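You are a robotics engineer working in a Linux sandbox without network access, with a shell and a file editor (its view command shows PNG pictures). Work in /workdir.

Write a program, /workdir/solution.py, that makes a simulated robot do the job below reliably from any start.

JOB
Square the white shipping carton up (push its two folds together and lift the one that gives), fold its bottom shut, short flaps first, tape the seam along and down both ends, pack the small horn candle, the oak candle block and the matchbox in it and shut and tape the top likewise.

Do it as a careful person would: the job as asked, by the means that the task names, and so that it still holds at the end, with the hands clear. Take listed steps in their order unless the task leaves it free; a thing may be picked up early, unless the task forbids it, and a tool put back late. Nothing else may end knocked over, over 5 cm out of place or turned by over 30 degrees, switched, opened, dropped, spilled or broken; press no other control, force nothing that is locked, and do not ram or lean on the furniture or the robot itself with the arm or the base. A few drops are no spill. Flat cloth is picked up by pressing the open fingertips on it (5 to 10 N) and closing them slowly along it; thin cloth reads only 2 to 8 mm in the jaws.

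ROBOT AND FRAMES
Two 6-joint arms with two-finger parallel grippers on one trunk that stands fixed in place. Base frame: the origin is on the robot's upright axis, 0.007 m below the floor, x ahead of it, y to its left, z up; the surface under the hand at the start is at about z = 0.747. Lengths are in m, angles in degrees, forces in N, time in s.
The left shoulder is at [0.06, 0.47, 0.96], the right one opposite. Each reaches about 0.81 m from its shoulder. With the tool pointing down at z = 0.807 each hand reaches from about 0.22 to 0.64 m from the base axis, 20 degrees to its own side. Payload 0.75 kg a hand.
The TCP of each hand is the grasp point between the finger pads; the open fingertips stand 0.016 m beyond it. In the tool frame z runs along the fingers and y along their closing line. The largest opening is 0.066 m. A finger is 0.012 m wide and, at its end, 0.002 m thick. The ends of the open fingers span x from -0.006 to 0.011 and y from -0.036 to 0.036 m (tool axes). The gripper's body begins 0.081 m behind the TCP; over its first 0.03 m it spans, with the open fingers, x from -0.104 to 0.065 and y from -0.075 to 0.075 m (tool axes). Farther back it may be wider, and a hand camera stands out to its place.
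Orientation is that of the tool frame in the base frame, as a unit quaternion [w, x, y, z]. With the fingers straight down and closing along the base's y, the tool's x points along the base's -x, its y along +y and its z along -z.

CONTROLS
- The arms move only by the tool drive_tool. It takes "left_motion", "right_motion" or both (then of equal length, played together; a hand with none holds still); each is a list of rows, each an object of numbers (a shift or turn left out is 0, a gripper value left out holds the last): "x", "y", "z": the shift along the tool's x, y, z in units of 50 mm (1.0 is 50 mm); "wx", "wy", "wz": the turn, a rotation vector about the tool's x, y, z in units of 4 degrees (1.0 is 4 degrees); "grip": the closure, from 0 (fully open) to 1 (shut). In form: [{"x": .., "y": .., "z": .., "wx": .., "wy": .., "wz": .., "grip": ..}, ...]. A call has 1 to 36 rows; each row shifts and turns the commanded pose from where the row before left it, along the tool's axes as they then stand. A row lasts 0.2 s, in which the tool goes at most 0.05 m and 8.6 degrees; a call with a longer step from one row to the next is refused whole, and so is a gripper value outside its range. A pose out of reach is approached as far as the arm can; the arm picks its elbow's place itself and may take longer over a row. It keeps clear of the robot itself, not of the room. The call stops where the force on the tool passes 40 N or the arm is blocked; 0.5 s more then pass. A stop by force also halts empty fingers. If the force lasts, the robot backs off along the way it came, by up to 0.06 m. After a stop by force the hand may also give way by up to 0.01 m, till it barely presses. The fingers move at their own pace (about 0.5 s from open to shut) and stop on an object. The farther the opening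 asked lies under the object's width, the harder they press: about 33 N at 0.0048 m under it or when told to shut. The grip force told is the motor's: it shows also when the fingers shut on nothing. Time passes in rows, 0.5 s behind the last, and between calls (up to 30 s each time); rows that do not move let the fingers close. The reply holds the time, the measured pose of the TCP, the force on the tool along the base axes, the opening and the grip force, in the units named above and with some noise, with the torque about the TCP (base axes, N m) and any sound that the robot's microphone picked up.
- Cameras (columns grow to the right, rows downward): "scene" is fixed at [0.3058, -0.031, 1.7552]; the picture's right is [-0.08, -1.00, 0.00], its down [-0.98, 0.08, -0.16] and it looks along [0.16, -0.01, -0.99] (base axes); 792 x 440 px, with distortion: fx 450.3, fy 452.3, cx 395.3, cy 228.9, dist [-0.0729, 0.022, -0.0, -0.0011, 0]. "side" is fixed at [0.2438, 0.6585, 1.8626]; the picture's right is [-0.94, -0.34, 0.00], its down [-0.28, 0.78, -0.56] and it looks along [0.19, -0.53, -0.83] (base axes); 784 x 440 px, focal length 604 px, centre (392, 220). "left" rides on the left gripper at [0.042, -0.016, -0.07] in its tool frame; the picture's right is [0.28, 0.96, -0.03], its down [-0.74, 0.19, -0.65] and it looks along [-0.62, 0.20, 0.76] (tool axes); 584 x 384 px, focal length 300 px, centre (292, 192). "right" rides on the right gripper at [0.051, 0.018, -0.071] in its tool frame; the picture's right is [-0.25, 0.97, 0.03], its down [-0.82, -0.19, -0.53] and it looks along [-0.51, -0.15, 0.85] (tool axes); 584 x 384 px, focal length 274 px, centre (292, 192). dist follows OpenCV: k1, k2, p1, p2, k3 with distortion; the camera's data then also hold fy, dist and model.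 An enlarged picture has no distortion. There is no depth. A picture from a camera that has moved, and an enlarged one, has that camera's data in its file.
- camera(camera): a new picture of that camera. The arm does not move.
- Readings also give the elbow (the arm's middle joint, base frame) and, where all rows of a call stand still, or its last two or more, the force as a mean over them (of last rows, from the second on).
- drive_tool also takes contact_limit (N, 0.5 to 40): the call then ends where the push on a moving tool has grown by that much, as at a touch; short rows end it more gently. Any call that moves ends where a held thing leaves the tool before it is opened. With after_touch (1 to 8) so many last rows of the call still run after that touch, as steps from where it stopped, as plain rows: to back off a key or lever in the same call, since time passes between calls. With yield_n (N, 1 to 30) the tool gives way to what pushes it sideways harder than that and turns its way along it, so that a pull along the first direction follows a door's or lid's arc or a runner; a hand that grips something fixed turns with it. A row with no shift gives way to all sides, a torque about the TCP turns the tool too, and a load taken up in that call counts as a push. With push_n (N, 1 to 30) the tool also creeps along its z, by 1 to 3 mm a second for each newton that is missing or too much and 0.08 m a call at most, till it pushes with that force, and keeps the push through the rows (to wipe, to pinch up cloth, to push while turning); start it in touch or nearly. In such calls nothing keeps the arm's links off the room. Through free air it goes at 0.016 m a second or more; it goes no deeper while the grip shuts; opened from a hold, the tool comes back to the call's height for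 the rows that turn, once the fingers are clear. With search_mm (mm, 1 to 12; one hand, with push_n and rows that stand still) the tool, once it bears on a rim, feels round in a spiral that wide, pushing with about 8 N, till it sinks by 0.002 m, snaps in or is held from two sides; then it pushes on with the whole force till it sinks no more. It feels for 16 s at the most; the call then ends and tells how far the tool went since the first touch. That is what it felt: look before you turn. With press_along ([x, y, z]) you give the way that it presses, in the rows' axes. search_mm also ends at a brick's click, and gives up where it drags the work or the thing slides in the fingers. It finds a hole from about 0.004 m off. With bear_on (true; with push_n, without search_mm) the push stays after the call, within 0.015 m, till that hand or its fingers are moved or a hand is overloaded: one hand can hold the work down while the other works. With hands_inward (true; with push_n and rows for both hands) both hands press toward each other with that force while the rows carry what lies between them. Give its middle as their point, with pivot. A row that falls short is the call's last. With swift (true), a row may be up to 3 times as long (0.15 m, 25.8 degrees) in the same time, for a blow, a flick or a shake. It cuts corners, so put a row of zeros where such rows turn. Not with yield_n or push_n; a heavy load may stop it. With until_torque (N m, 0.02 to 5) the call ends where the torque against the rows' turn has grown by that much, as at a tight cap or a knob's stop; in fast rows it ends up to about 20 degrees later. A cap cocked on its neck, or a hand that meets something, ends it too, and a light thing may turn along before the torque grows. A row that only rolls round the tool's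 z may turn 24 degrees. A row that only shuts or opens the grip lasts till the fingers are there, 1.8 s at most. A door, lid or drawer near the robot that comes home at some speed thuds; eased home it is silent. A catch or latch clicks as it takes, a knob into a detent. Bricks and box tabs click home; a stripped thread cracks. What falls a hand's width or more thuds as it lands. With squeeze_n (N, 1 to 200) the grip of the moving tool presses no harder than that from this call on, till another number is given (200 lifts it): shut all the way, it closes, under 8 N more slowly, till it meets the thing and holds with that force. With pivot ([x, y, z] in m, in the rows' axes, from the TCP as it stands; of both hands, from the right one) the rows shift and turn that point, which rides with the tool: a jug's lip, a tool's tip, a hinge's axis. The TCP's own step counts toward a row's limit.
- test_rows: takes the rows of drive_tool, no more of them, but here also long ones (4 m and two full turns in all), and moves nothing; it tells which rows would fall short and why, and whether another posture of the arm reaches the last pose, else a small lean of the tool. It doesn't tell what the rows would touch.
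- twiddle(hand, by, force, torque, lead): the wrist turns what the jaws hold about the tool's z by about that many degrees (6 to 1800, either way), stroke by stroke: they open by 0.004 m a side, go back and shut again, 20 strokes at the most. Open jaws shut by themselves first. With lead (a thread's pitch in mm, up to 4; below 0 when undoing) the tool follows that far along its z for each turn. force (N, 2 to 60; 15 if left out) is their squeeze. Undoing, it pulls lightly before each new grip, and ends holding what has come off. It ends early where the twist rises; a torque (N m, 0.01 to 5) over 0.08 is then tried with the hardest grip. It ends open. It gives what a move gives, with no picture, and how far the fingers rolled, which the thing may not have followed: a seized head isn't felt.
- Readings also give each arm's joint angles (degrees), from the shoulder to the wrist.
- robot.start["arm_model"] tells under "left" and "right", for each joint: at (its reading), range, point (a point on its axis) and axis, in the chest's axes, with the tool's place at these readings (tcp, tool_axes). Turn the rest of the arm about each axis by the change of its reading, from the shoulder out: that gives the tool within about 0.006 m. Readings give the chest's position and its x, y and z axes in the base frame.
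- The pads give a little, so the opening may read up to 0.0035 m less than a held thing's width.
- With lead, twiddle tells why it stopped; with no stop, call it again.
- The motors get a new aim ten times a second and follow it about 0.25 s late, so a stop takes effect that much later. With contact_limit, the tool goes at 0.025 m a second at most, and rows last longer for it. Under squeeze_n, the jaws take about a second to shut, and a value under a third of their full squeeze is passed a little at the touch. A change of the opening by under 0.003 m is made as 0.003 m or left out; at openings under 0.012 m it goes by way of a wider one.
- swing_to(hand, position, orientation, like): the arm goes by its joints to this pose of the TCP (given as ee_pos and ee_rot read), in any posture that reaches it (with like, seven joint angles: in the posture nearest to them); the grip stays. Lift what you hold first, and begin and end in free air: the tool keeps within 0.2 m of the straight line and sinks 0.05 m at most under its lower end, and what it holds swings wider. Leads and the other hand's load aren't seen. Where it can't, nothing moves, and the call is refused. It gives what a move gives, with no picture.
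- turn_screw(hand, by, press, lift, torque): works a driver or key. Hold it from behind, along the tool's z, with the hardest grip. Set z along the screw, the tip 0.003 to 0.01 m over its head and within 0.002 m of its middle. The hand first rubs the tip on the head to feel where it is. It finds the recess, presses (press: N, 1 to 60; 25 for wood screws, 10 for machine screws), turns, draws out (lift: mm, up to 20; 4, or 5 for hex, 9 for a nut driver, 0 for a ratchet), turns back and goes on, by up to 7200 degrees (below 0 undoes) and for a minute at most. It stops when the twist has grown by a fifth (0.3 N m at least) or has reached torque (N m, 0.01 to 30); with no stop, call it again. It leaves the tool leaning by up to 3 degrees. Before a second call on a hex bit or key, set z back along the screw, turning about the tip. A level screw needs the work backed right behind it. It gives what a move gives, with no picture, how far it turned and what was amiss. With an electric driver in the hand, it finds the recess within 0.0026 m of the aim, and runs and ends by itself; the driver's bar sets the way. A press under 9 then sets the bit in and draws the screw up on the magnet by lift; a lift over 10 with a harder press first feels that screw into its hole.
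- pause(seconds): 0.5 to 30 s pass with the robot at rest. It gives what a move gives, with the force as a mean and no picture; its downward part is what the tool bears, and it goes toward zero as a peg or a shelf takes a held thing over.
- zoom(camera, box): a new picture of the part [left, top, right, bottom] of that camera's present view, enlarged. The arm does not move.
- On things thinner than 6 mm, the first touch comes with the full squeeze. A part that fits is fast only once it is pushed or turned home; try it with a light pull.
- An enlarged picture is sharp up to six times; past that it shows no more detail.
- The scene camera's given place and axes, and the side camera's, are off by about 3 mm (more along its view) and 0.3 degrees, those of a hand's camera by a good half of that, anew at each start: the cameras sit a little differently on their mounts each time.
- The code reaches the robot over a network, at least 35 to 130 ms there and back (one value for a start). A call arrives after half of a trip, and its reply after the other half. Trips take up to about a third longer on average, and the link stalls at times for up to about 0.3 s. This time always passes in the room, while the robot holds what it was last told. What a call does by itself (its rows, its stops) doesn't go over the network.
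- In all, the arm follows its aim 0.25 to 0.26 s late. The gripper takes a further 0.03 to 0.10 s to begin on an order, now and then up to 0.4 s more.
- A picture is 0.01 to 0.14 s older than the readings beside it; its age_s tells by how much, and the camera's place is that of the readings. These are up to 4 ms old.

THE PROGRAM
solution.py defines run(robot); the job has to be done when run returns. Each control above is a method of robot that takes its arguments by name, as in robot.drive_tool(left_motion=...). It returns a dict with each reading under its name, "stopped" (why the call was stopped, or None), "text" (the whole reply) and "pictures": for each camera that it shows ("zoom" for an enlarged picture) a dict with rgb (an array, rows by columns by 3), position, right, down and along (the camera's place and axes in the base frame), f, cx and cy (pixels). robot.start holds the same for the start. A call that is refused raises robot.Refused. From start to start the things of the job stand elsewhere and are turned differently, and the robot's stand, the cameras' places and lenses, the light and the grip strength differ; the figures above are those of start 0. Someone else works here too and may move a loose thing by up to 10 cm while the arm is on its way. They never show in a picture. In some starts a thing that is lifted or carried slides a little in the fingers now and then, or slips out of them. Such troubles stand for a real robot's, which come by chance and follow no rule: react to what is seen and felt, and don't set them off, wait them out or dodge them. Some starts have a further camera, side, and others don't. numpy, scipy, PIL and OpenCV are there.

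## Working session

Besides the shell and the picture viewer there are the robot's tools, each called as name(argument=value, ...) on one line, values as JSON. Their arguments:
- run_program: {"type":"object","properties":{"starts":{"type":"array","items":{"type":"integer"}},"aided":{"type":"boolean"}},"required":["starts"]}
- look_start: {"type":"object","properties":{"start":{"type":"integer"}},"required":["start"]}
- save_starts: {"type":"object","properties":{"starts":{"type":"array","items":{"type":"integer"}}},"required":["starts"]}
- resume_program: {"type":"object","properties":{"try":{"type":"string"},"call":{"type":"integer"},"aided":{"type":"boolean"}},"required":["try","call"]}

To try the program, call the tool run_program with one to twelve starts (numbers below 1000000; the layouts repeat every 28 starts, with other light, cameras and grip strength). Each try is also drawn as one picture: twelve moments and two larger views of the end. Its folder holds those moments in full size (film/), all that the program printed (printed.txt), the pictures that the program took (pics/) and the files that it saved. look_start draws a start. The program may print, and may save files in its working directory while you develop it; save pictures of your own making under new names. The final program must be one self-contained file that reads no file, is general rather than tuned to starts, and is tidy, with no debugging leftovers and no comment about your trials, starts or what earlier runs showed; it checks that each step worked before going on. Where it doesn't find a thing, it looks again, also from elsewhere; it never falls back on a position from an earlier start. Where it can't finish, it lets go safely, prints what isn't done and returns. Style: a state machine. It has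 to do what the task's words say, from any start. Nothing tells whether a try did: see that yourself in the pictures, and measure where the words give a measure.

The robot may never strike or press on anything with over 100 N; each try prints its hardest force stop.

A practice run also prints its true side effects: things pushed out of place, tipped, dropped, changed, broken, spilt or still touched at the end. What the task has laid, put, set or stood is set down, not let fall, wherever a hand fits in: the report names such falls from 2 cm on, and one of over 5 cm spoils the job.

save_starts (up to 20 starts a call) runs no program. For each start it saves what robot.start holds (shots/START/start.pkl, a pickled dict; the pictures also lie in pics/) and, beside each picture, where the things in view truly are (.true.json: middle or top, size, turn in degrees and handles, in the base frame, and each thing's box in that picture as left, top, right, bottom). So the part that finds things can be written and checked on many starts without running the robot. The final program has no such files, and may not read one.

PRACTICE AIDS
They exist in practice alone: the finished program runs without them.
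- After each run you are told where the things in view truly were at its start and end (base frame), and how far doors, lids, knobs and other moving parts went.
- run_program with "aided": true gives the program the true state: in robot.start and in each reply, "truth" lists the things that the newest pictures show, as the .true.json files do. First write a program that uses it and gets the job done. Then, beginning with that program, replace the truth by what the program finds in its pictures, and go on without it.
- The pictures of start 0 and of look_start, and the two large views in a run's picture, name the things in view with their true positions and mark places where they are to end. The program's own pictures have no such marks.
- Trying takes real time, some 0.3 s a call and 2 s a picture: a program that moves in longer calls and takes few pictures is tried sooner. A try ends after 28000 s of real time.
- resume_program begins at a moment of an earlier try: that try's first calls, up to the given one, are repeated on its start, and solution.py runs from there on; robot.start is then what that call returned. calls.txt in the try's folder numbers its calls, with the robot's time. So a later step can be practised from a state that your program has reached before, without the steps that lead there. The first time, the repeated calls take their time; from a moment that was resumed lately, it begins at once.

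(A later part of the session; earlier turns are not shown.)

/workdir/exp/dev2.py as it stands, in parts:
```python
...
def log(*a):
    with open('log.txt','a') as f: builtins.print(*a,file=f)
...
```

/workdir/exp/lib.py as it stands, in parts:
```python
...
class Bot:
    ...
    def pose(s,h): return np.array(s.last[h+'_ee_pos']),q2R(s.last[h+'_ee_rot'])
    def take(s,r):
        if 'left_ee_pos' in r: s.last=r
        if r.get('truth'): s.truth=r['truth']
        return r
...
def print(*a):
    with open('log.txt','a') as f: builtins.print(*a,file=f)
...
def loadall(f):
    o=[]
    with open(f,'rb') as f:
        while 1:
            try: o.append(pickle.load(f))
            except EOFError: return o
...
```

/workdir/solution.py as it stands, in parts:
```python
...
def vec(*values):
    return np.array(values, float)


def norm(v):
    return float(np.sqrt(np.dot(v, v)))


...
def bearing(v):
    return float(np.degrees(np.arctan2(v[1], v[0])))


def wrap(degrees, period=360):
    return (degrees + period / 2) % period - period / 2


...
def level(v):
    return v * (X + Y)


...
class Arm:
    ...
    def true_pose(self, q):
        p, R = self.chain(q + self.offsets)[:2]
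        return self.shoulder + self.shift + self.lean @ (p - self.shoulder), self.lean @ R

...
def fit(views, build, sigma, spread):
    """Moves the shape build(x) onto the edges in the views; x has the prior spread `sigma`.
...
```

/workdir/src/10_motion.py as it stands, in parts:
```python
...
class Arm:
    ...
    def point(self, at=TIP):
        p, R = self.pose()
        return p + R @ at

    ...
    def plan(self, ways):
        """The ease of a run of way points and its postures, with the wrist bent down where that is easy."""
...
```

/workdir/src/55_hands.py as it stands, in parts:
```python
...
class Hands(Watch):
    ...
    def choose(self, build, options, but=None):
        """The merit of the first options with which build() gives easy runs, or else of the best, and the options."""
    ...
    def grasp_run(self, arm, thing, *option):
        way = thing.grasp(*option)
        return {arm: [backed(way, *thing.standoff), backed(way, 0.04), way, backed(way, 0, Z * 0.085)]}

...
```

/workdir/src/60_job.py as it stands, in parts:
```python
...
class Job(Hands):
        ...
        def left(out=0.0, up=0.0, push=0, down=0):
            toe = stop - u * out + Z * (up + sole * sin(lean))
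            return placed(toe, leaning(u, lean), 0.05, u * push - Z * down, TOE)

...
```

run_program(starts=[343,2,7,13,20], aided=true)

```text
start 343: the program ran to its end; ended at 183 s after 119 calls; force stops 0; side effects: none; picture: runs/089_start343/film.png
truly, at the start (base frame, m): white shipping carton middle [0.357, -0.093, 0.741], turned -64.0 degrees; small horn candle middle [0.308, 0.14, 0.752], turned 108.0 degrees; white shipping carton inside top [0.316, -0.112, 0.817], turned -64.0 degrees; oak candle block middle [0.453, 0.166, 0.758], turned 56.0 degrees; matchbox middle [0.598, 0.111, 0.75], turned 83.0 degrees; white shipping carton left bottom flap middle [0.265, -0.098, 0.747], turned to 0.0 degrees (shut 90.0, open 0.0); white shipping carton front bottom flap middle [0.277, -0.131, 0.741], turned to 0.0 degrees (shut 90.0, open 0.0); white shipping carton left wall middle [0.341, -0.061, 0.747], turned to 2.0 degrees (shut 90.0, open 0.0); white shipping carton back bottom flap middle [0.342, -0.266, 0.75], turned to 0.0 degrees (shut 90.0, open 0.0); white shipping carton back wall middle [0.422, -0.227, 0.75], turned to 178.0 degrees (shut 90.0, open 0.0); white shipping carton left top flap middle [0.418, -0.024, 0.747], turned to 0.0 degrees (shut 90.0, open 0.0); white shipping carton front top flap middle [0.436, -0.054, 0.741], turned to 0.0 degrees (shut 90.0, open 0.0); white shipping carton back top flap middle [0.502, -0.189, 0.75], turned to 0.0 degrees (shut 90.0, open 0.0); folded blue t-shirt middle [0.388, 0.341, 0.77], turned -91.0 degrees; folded blue t-shirt middle [0.398, 0.345, 0.749], turned -94.0 degrees; red tape gun middle [0.42, -0.44, 0.768], turned -21.0 degrees
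truly, at the end (base frame, m): small horn candle middle [0.457, 0.575, 0.752], turned 90.0 degrees; white shipping carton inside top [0.316, -0.112, 0.817], turned -64.0 degrees; oak candle block middle [0.502, 0.682, 0.758], turned 0.0 degrees; matchbox middle [0.628, 0.574, 0.75], turned 178.0 degrees; red tape gun middle [0.42, -0.44, 0.768], turned -21.0 degrees; blue t-shirt middle [0.664, 0.319, 0.768], its own corners (two of the hem, then the upper outer ends) [[0.744, 0.321, 0.74], [0.671, 0.316, 0.74], [0.619, 0.419, 0.74], [0.716, 0.241, 0.74]], the middle of its top edge [0.582, 0.346, 0.744], 20% lying open; white shipping carton right bottom flap middle [0.361, -0.296, 0.743], turned to -0.0 degrees (shut 90.0, open 0.0); white shipping carton back bottom flap middle [0.342, -0.266, 0.75], turned to 0.0 degrees (shut 90.0, open 0.0); folded blue t-shirt middle [0.398, 0.345, 0.749], turned -94.0 degrees; folded blue t-shirt middle [0.388, 0.341, 0.77], turned -91.0 degrees; white shipping carton back wall middle [0.422, -0.227, 0.75], turned to 178.0 degrees (shut 90.0, open 0.0); white shipping carton right top flap middle [0.514, -0.222, 0.743], turned to -0.0 degrees (shut 90.0, open 0.0); white shipping carton back top flap middle [0.502, -0.189, 0.75], turned to 0.0 degrees (shut 90.0, open 0.0); white shipping carton front bottom flap middle [0.277, -0.131, 0.741], turned to 0.0 degrees (shut 90.0, open 0.0); white shipping carton left bottom flap middle [0.265, -0.098, 0.747], turned to 0.0 degrees (shut 90.0, open 0.0)
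truly, parts that move: white shipping carton left bottom flap turns from 90 (shut) to 0 (open) degrees: 0 at the start, 0 to 0 on the way, 0 at the end; white shipping carton front bottom flap turns from 90 (shut) to 0 (open) degrees: 0 at the start, 0 to 0 on the way, 0 at the end; white shipping carton left wall turns from 90 (shut) to 0 (open) degrees: 2 at the start, 2 to 2 on the way, 2 at the end; white shipping carton back bottom flap turns from 90 (shut) to 0 (open) degrees: 0 at the start, 0 to 0 on the way, 0 at the end; white shipping carton back wall turns from 90 (shut) to 0 (open) degrees: 178 at the start, 178 to 178 on the way, 178 at the end; white shipping carton left top flap turns from 90 (shut) to 0 (open) degrees: 0 at the start, 0 to 0 on the way, 0 at the end; white shipping carton front top flap turns from 90 (shut) to 0 (open) degrees: 0 at the start, 0 to 0 on the way, 0 at the end; white shipping carton back top flap turns from 90 (shut) to 0 (open) degrees: 0 at the start, 0 to 0 on the way, 0 at the end

start 2: the program ran to its end; ended at 824 s after 482 calls; force stops 0; side effects: order stand was dropped, not set down; oak candle block was let fall 24 cm into its place; matchbox was let fall 4 cm into its place; picture: runs/089_start2/film.png
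truly, at the start (base frame, m): white shipping carton middle [0.461, 0.027, 0.739], turned -88.0 degrees; small horn candle middle [0.392, 0.221, 0.75], turned 119.0 degrees; white shipping carton inside top [0.417, 0.026, 0.815], turned -88.0 degrees; oak candle block middle [0.59, 0.253, 0.756], turned 78.0 degrees; matchbox middle [0.576, 0.166, 0.747], turned 165.0 degrees; folded blue t-shirt middle [0.436, 0.414, 0.768], turned -83.0 degrees; white shipping carton back bottom flap middle [0.377, -0.126, 0.748], turned to 0.0 degrees (shut 90.0, open 0.0); white shipping carton front bottom flap middle [0.372, 0.024, 0.739], turned to 0.0 degrees (shut 90.0, open 0.0); white shipping carton left bottom flap middle [0.375, 0.059, 0.745], turned to 0.0 degrees (shut 90.0, open 0.0); folded blue t-shirt middle [0.446, 0.419, 0.747], turned -86.0 degrees; white shipping carton left wall middle [0.46, 0.062, 0.745], turned to 2.0 degrees (shut 90.0, open 0.0); white shipping carton back wall middle [0.466, -0.123, 0.748], turned to 178.0 degrees (shut 90.0, open 0.0); white shipping carton left top flap middle [0.545, 0.065, 0.745], turned to 0.0 degrees (shut 90.0, open 0.0); white shipping carton front top flap middle [0.55, 0.03, 0.739], turned to 0.0 degrees (shut 90.0, open 0.0); white shipping carton back top flap middle [0.554, -0.12, 0.748], turned to 0.0 degrees (shut 90.0, open 0.0)
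truly, at the end (base frame, m): white shipping carton middle [0.461, 0.027, 0.739], turned -88.0 degrees; small horn candle middle [0.468, 0.643, 0.75], turned 59.0 degrees; white shipping carton inside top [0.417, 0.026, 0.815], turned -88.0 degrees; oak candle block middle [0.467, 0.236, 0.759], turned 131.0 degrees; matchbox middle [0.613, 0.284, 0.747], turned 177.0 degrees; white shipping carton left wall middle [0.46, 0.062, 0.745], turned to 2.0 degrees (shut 90.0, open 0.0); white shipping carton left bottom flap middle [0.375, 0.059, 0.745], turned to 0.0 degrees (shut 90.0, open 0.0); white shipping carton front bottom flap middle [0.372, 0.024, 0.739], turned to 0.0 degrees (shut 90.0, open 0.0); white shipping carton left top flap middle [0.545, 0.065, 0.745], turned to 0.0 degrees (shut 90.0, open 0.0); white shipping carton front top flap middle [0.55, 0.03, 0.739], turned to 0.0 degrees (shut 90.0, open 0.0); white shipping carton back wall middle [0.466, -0.123, 0.748], turned to 178.0 degrees (shut 90.0, open 0.0); white shipping carton back bottom flap middle [0.377, -0.126, 0.748], turned to 0.0 degrees (shut 90.0, open 0.0); white shipping carton back top flap middle [0.554, -0.12, 0.748], turned to 0.0 degrees (shut 90.0, open 0.0); folded blue t-shirt middle [0.431, 0.419, 0.768], turned -81.0 degrees; blue t-shirt middle [0.713, 0.432, 0.769], its own corners (two of the hem, then the upper outer ends) [[0.791, 0.445, 0.738], [0.72, 0.429, 0.738], [0.654, 0.525, 0.738], [0.775, 0.361, 0.738]], the middle of its top edge [0.627, 0.446, 0.742], 20% lying open; folded blue t-shirt middle [0.445, 0.42, 0.747], turned -85.0 degrees
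truly, parts that move: white shipping carton back bottom flap turns from 90 (shut) to 0 (open) degrees: 0 at the start, 0 to 0 on the way, 0 at the end; white shipping carton front bottom flap turns from 90 (shut) to 0 (open) degrees: 0 at the start, 0 to 0 on the way, 0 at the end; white shipping carton left bottom flap turns from 90 (shut) to 0 (open) degrees: 0 at the start, 0 to 0 on the way, 0 at the end; white shipping carton left wall turns from 90 (shut) to 0 (open) degrees: 2 at the start, 2 to 2 on the way, 2 at the end; white shipping carton back wall turns from 90 (shut) to 0 (open) degrees: 178 at the start, 178 to 178 on the way, 178 at the end; white shipping carton left top flap turns from 90 (shut) to 0 (open) degrees: 0 at the start, 0 to 0 on the way, 0 at the end; white shipping carton front top flap turns from 90 (shut) to 0 (open) degrees: 0 at the start, 0 to 0 on the way, 0 at the end; white shipping carton back top flap turns from 90 (shut) to 0 (open) degrees: 0 at the start, 0 to 0 on the way, 0 at the end

start 7: the program ran to its end; ended at 227 s after 165 calls; force stops 0; side effects: order candle was dropped, not set down; small horn candle was let fall 11 cm into its place; picture: runs/089_start7/film.png
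truly, at the start (base frame, m): white shipping carton middle [0.357, -0.093, 0.741], turned -64.0 degrees; small horn candle middle [0.308, 0.14, 0.752], turned 108.0 degrees; white shipping carton inside top [0.316, -0.112, 0.817], turned -64.0 degrees; oak candle block middle [0.453, 0.166, 0.758], turned 56.0 degrees; matchbox middle [0.598, 0.111, 0.75], turned 83.0 degrees; white shipping carton back wall middle [0.422, -0.227, 0.75], turned to 178.0 degrees (shut 90.0, open 0.0); white shipping carton back bottom flap middle [0.342, -0.266, 0.75], turned to 0.0 degrees (shut 90.0, open 0.0); white shipping carton back top flap middle [0.502, -0.189, 0.75], turned to 0.0 degrees (shut 90.0, open 0.0); white shipping carton front bottom flap middle [0.277, -0.131, 0.741], turned to 0.0 degrees (shut 90.0, open 0.0); white shipping carton left wall middle [0.341, -0.061, 0.747], turned to 2.0 degrees (shut 90.0, open 0.0); white shipping carton front top flap middle [0.436, -0.054, 0.741], turned to 0.0 degrees (shut 90.0, open 0.0); white shipping carton left bottom flap middle [0.265, -0.098, 0.747], turned to 0.0 degrees (shut 90.0, open 0.0); white shipping carton left top flap middle [0.418, -0.024, 0.747], turned to 0.0 degrees (shut 90.0, open 0.0); red tape gun middle [0.42, -0.44, 0.768], turned -21.0 degrees; folded blue t-shirt middle [0.388, 0.341, 0.77], turned -91.0 degrees; folded blue t-shirt middle [0.398, 0.345, 0.749], turned -94.0 degrees
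truly, at the end (base frame, m): white shipping carton middle [0.357, -0.093, 0.741], turned -64.0 degrees; small horn candle middle [0.47, 0.2, 0.752], turned -151.0 degrees; white shipping carton inside top [0.316, -0.112, 0.817], turned -64.0 degrees; oak candle block middle [0.449, 0.159, 0.758], turned 62.0 degrees; matchbox middle [0.598, 0.111, 0.75], turned 83.0 degrees; white shipping carton left bottom flap middle [0.265, -0.098, 0.747], turned to 0.0 degrees (shut 90.0, open 0.0); white shipping carton left wall middle [0.341, -0.061, 0.747], turned to 2.0 degrees (shut 90.0, open 0.0); white shipping carton back bottom flap middle [0.342, -0.266, 0.75], turned to 0.0 degrees (shut 90.0, open 0.0); white shipping carton front bottom flap middle [0.277, -0.131, 0.741], turned to 0.0 degrees (shut 90.0, open 0.0); white shipping carton left top flap middle [0.418, -0.024, 0.747], turned to 0.0 degrees (shut 90.0, open 0.0); white shipping carton back wall middle [0.422, -0.227, 0.75], turned to 178.0 degrees (shut 90.0, open 0.0); white shipping carton front top flap middle [0.436, -0.054, 0.741], turned to 0.0 degrees (shut 90.0, open 0.0); white shipping carton back top flap middle [0.502, -0.189, 0.75], turned to 0.0 degrees (shut 90.0, open 0.0); red tape gun middle [0.42, -0.44, 0.768], turned -21.0 degrees; folded blue t-shirt middle [0.388, 0.342, 0.77], turned -91.0 degrees
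truly, parts that move: white shipping carton back wall turns from 90 (shut) to 0 (open) degrees: 178 at the start, 178 to 178 on the way, 178 at the end; white shipping carton back bottom flap turns from 90 (shut) to 0 (open) degrees: 0 at the start, 0 to 0 on the way, 0 at the end; white shipping carton back top flap turns from 90 (shut) to 0 (open) degrees: 0 at the start, 0 to 0 on the way, 0 at the end; white shipping carton front bottom flap turns from 90 (shut) to 0 (open) degrees: 0 at the start, 0 to 0 on the way, 0 at the end; white shipping carton left wall turns from 90 (shut) to 0 (open) degrees: 2 at the start, 2 to 2 on the way, 2 at the end; white shipping carton front top flap turns from 90 (shut) to 0 (open) degrees: 0 at the start, 0 to 0 on the way, 0 at the end; white shipping carton left bottom flap turns from 90 (shut) to 0 (open) degrees: 0 at the start, 0 to 0 on the way, 0 at the end; white shipping carton left top flap turns from 90 (shut) to 0 (open) degrees: 0 at the start, 0 to 0 on the way, 0 at the end

start 13: the program ran to its end; ended at 381 s after 239 calls; force stops 0; side effects: order stand was dropped, not set down; oak candle block was let fall 21 cm into its place; picture: runs/089_start13/film.png
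truly, at the start (base frame, m): white shipping carton middle [0.422, -0.112, 0.746], turned -73.0 degrees; small horn candle middle [0.382, 0.089, 0.759], turned 85.0 degrees; white shipping carton inside top [0.38, -0.125, 0.823], turned -73.0 degrees; oak candle block middle [0.607, 0.105, 0.762], turned 13.0 degrees; matchbox middle [0.62, -0.125, 0.755], turned 137.0 degrees; white shipping carton back bottom flap middle [0.38, -0.281, 0.755], turned to 0.0 degrees (shut 90.0, open 0.0); white shipping carton back wall middle [0.465, -0.256, 0.755], turned to 178.0 degrees (shut 90.0, open 0.0); white shipping carton front bottom flap middle [0.337, -0.137, 0.746], turned to 0.0 degrees (shut 90.0, open 0.0); white shipping carton left wall middle [0.412, -0.078, 0.752], turned to 2.0 degrees (shut 90.0, open 0.0); white shipping carton left bottom flap middle [0.331, -0.103, 0.752], turned to 0.0 degrees (shut 90.0, open 0.0); folded blue t-shirt middle [0.442, 0.277, 0.775], turned -94.0 degrees; white shipping carton back top flap middle [0.55, -0.23, 0.755], turned to 0.0 degrees (shut 90.0, open 0.0); white shipping carton left top flap middle [0.494, -0.054, 0.752], turned to 0.0 degrees (shut 90.0, open 0.0); folded blue t-shirt middle [0.452, 0.28, 0.754], turned -97.0 degrees; white shipping carton front top flap middle [0.508, -0.087, 0.746], turned to 0.0 degrees (shut 90.0, open 0.0); red tape gun middle [0.475, -0.538, 0.773], turned 59.0 degrees
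truly, at the end (base frame, m): white shipping carton middle [0.422, -0.112, 0.746], turned -73.0 degrees; small horn candle middle [0.464, 0.528, 0.759], turned -64.0 degrees; white shipping carton inside top [0.38, -0.125, 0.823], turned -73.0 degrees; oak candle block middle [0.601, 0.288, 0.773], turned -41.0 degrees; matchbox middle [0.558, 0.475, 0.755], turned 0.0 degrees; folded blue t-shirt middle [0.441, 0.277, 0.775], turned -94.0 degrees; folded blue t-shirt middle [0.45, 0.282, 0.754], turned -96.0 degrees; red tape gun middle [0.475, -0.538, 0.773], turned 59.0 degrees; white shipping carton back bottom flap middle [0.38, -0.281, 0.755], turned to 0.0 degrees (shut 90.0, open 0.0); blue t-shirt middle [0.716, 0.241, 0.776], its own corners (two of the hem, then the upper outer ends) [[0.796, 0.238, 0.746], [0.723, 0.237, 0.746], [0.677, 0.344, 0.745], [0.764, 0.16, 0.745]], the middle of its top edge [0.636, 0.272, 0.748], 20% lying open; white shipping carton back wall middle [0.465, -0.256, 0.755], turned to 178.0 degrees (shut 90.0, open 0.0); white shipping carton back top flap middle [0.55, -0.23, 0.755], turned to 0.0 degrees (shut 90.0, open 0.0); white shipping carton front bottom flap middle [0.337, -0.137, 0.746], turned to 0.0 degrees (shut 90.0, open 0.0); white shipping carton left bottom flap middle [0.331, -0.103, 0.752], turned to 0.0 degrees (shut 90.0, open 0.0); pouring leaflet middle [0.964, 0.524, 0.877], turned -95.0 degrees; white shipping carton left wall middle [0.412, -0.078, 0.752], turned to 2.0 degrees (shut 90.0, open 0.0)
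truly, parts that move: white shipping carton back bottom flap turns from 90 (shut) to 0 (open) degrees: 0 at the start, 0 to 0 on the way, 0 at the end; white shipping carton back wall turns from 90 (shut) to 0 (open) degrees: 178 at the start, 178 to 178 on the way, 178 at the end; white shipping carton front bottom flap turns from 90 (shut) to 0 (open) degrees: 0 at the start, 0 to 0 on the way, 0 at the end; white shipping carton left wall turns from 90 (shut) to 0 (open) degrees: 2 at the start, 2 to 2 on the way, 2 at the end; white shipping carton left bottom flap turns from 90 (shut) to 0 (open) degrees: 0 at the start, 0 to 0 on the way, 0 at the end; white shipping carton back top flap turns from 90 (shut) to 0 (open) degrees: 0 at the start, 0 to 0 on the way, 0 at the end; white shipping carton left top flap turns from 90 (shut) to 0 (open) degrees: 0 at the start, 0 to 0 on the way, 0 at the end; white shipping carton front top flap turns from 90 (shut) to 0 (open) degrees: 0 at the start, 0 to 0 on the way, 0 at the end

start 20: the program ran to its end; ended at 309 s after 206 calls; force stops 0; side effects: order candle was dropped, not set down; small horn candle was let fall 7 cm into its place; picture: runs/089_start20/film.png
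truly, at the start (base frame, m): white shipping carton middle [0.408, -0.061, 0.732], turned -98.0 degrees; small horn candle middle [0.331, 0.153, 0.745], turned 111.0 degrees; white shipping carton inside top [0.364, -0.055, 0.809], turned -98.0 degrees; oak candle block middle [0.475, 0.133, 0.749], turned -149.0 degrees; matchbox middle [0.614, 0.172, 0.741], turned -145.0 degrees; white shipping carton back wall middle [0.387, -0.21, 0.741], turned to 178.0 degrees (shut 90.0, open 0.0); white shipping carton back bottom flap middle [0.299, -0.197, 0.741], turned to 0.0 degrees (shut 90.0, open 0.0); white shipping carton back top flap middle [0.475, -0.222, 0.741], turned to 0.0 degrees (shut 90.0, open 0.0); white shipping carton left wall middle [0.413, -0.026, 0.739], turned to 2.0 degrees (shut 90.0, open 0.0); white shipping carton front bottom flap middle [0.32, -0.048, 0.732], turned to 0.0 degrees (shut 90.0, open 0.0); white shipping carton front top flap middle [0.496, -0.074, 0.732], turned to 0.0 degrees (shut 90.0, open 0.0); white shipping carton left bottom flap middle [0.329, -0.014, 0.739], turned to 0.0 degrees (shut 90.0, open 0.0); white shipping carton left top flap middle [0.497, -0.039, 0.739], turned to 0.0 degrees (shut 90.0, open 0.0); folded blue t-shirt middle [0.403, 0.336, 0.761], turned -94.0 degrees; folded blue t-shirt middle [0.413, 0.34, 0.74], turned -96.0 degrees; red tape gun middle [0.37, -0.43, 0.759], turned -37.0 degrees
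truly, at the end (base frame, m): white shipping carton middle [0.408, -0.061, 0.732], turned -98.0 degrees; small horn candle middle [0.388, 0.234, 0.763], turned 102.0 degrees; white shipping carton inside top [0.364, -0.055, 0.809], turned -98.0 degrees; oak candle block middle [0.478, 0.554, 0.749], turned -156.0 degrees; matchbox middle [0.455, 0.681, 0.741], turned -179.0 degrees; red tape gun middle [0.37, -0.43, 0.759], turned -37.0 degrees; white shipping carton right top flap middle [0.466, -0.256, 0.735], turned to -0.0 degrees (shut 90.0, open 0.0); white shipping carton back top flap middle [0.475, -0.222, 0.741], turned to 0.0 degrees (shut 90.0, open 0.0); white shipping carton back wall middle [0.387, -0.21, 0.741], turned to 178.0 degrees (shut 90.0, open 0.0); white shipping carton back bottom flap middle [0.299, -0.197, 0.741], turned to 0.0 degrees (shut 90.0, open 0.0); folded blue t-shirt middle [0.404, 0.339, 0.761], turned -93.0 degrees; folded blue t-shirt middle [0.413, 0.34, 0.74], turned -96.0 degrees; white shipping carton front top flap middle [0.496, -0.074, 0.732], turned to 0.0 degrees (shut 90.0, open 0.0)
truly, parts that move: white shipping carton back wall turns from 90 (shut) to 0 (open) degrees: 178 at the start, 178 to 178 on the way, 178 at the end; white shipping carton back bottom flap turns from 90 (shut) to 0 (open) degrees: 0 at the start, 0 to 0 on the way, 0 at the end; white shipping carton back top flap turns from 90 (shut) to 0 (open) degrees: 0 at the start, 0 to 0 on the way, 0 at the end; white shipping carton left wall turns from 90 (shut) to 0 (open) degrees: 2 at the start, 2 to 2 on the way, 2 at the end; white shipping carton front bottom flap turns from 90 (shut) to 0 (open) degrees: 0 at the start, 0 to 0 on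 the way, 0 at the end; white shipping carton front top flap turns from 90 (shut) to 0 (open) degrees: 0 at the start, 0 to 0 on the way, 0 at the end; white shipping carton left bottom flap turns from 90 (shut) to 0 (open) degrees: 0 at the start, 0 to 0 on the way, 0 at the end; white shipping carton left top flap turns from 90 (shut) to 0 (open) degrees: 0 at the start, 0 to 0 on the way, 0 at the end
```

```bash
cd /workdir && for f in runs/089_*/log.txt; do echo "== $f"; grep -v " see \|flat\|recover$\|clear$\|take_stock\|TROUBLE dropped\|STOPPED\|thud" $f | sed -E 's/^([0-9]+) t[0-9]+ +/\1 /; s/; the commanded pose is now the measured one//' | cut -c1-150; done
```

```text
== runs/089_start13/log.txt
74 DROP horn candle 6 [462 177 847]
99 refind FlippedHorn [404  61   0] -56 [ 6 -8  7] tilt 2 86
136 DROP candle block 13 [591 272 984]
161 refind EdgewiseBlock [600 284   3] 138 [ 2 -3  0] tilt 5 90
177 DROP matchbox 0 [582 -97 858]
196 refind Matchbox [ 623 -125    1] 148 [ 0 -1  1] tilt 0 0
239 END
== runs/089_start2/log.txt
75 DROP horn candle 13 [478 465 885]
90 refind Horn [474 303   0] 25 [  10 -139  -33] tilt 0 86
106 DROP matchbox 7 [583 256 854]
131 refind Matchbox [584 257  40] 4 [ 2 -1  1] tilt 1 0
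136 unseen Block
158 refind EdgewiseBlock [594 258   0] 4 [0 2 9] tilt 8 0
163 close EdgewiseBlock [594 258   0] 4 [0 2 9] tilt 8 0
163 unseen Block
185 refind EdgewiseBlock [592 255   2] 5 [-1  3 11] tilt 8 0
190 close EdgewiseBlock [593 251   2] 5 [ 0 -1 12] tilt 8 0
196 close EdgewiseBlock [593 251   2] 5 [ 0 -1 12] tilt 8 0
196 unseen Block
199 TROUBLE the candle block is not in the jaws ['park', 'pick', 'check_grip']
233 refind EdgewiseBlock [613 255   1] 11 [-4  2 11] tilt 4 0
238 close EdgewiseBlock [612 256   0] 12 [-4  1 11] tilt 4 0
245 close EdgewiseBlock [612 256   0] 12 [-4  1 11] tilt 4 0
245 unseen Block
267 refind EdgewiseBlock [610 249   0] 11 [-5 -2 11] tilt 3 0
272 close EdgewiseBlock [611 250   0] 11 [-5 -1 11] tilt 3 0
277 close EdgewiseBlock [611 250   0] 11 [-5 -1 11] tilt 3 0
280 TROUBLE the candle block is not in the jaws ['park', 'pick', 'check_grip']
305 refind EdgewiseBlock [624 252  -1] 26 [-3 -2 10] tilt 5 0
310 close EdgewiseBlock [625 253  -1] 25 [-2 -1  9] tilt 5 0
315 close EdgewiseBlock [623 258  -2] 23 [-4  3  9] tilt 5 0
319 TROUBLE the candle block is not in the jaws ['park', 'pick', 'check_grip']
338 refind Block [634 238   1] 13 [ 1 -1  5] tilt 0 0
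343 close Horn [474 303   0] 25 [  10 -139  -33] tilt 0 86
343 unseen Horn
356 refind Horn [476 445  40] 13 [14  5  7] tilt 4 86
394 refind Block [592 193   0] 14 [ 1 -1  5] tilt 0 0
410 TROUBLE the candle block is not in the jaws ['park', 'pick', 'check_grip']
428 refind Block [605 185   1] 15 [ 1 -1  5] tilt 0 0
447 TROUBLE stopped in row 4 (left hand): the held thing left the tool ['park', 'pick', 'move', 'play', 'play', 'play']
466 refind Block [623 195   1] 8 [ 1 -1  5] tilt 0 0
481 DROP candle block 10 [ 567  290 1015]
482 END
== runs/089_start20/log.txt
72 DROP horn candle 5 [409 238 845]
97 refind Horn [408 239   9] 5 [ 9 -6  7] tilt 56 81
112 DROP candle block 0 [485 155 841]
165 DROP matchbox 12 [587 322 993]
168 TROUBLE stopped in row 5 (left hand): the held thing left the tool ['park', 'put', 'reach', 'reach', 'travel', 'sweep', 'follow', 'play', 'play', 
186 refind Matchbox [606 159   2] 16 [0 0 1] tilt 0 0
206 END
== runs/089_start343/log.txt
119 END
== runs/089_start7/log.txt
74 DROP horn candle 10 [508 227 888]
99 refind FlippedHorn [495 195   0] -62 [ 3 -8  6] tilt 4 86
99 TROUBLE the horn candle is out of reach ['park']
110 TROUBLE the horn candle is out of reach ['park']
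121 TROUBLE the horn candle is out of reach ['park']
132 TROUBLE the horn candle is out of reach ['park']
143 TROUBLE the horn candle is out of reach ['park']
154 TROUBLE the horn candle is out of reach ['park']
165 TROUBLE the horn candle is out of reach ['park']
165 END
```

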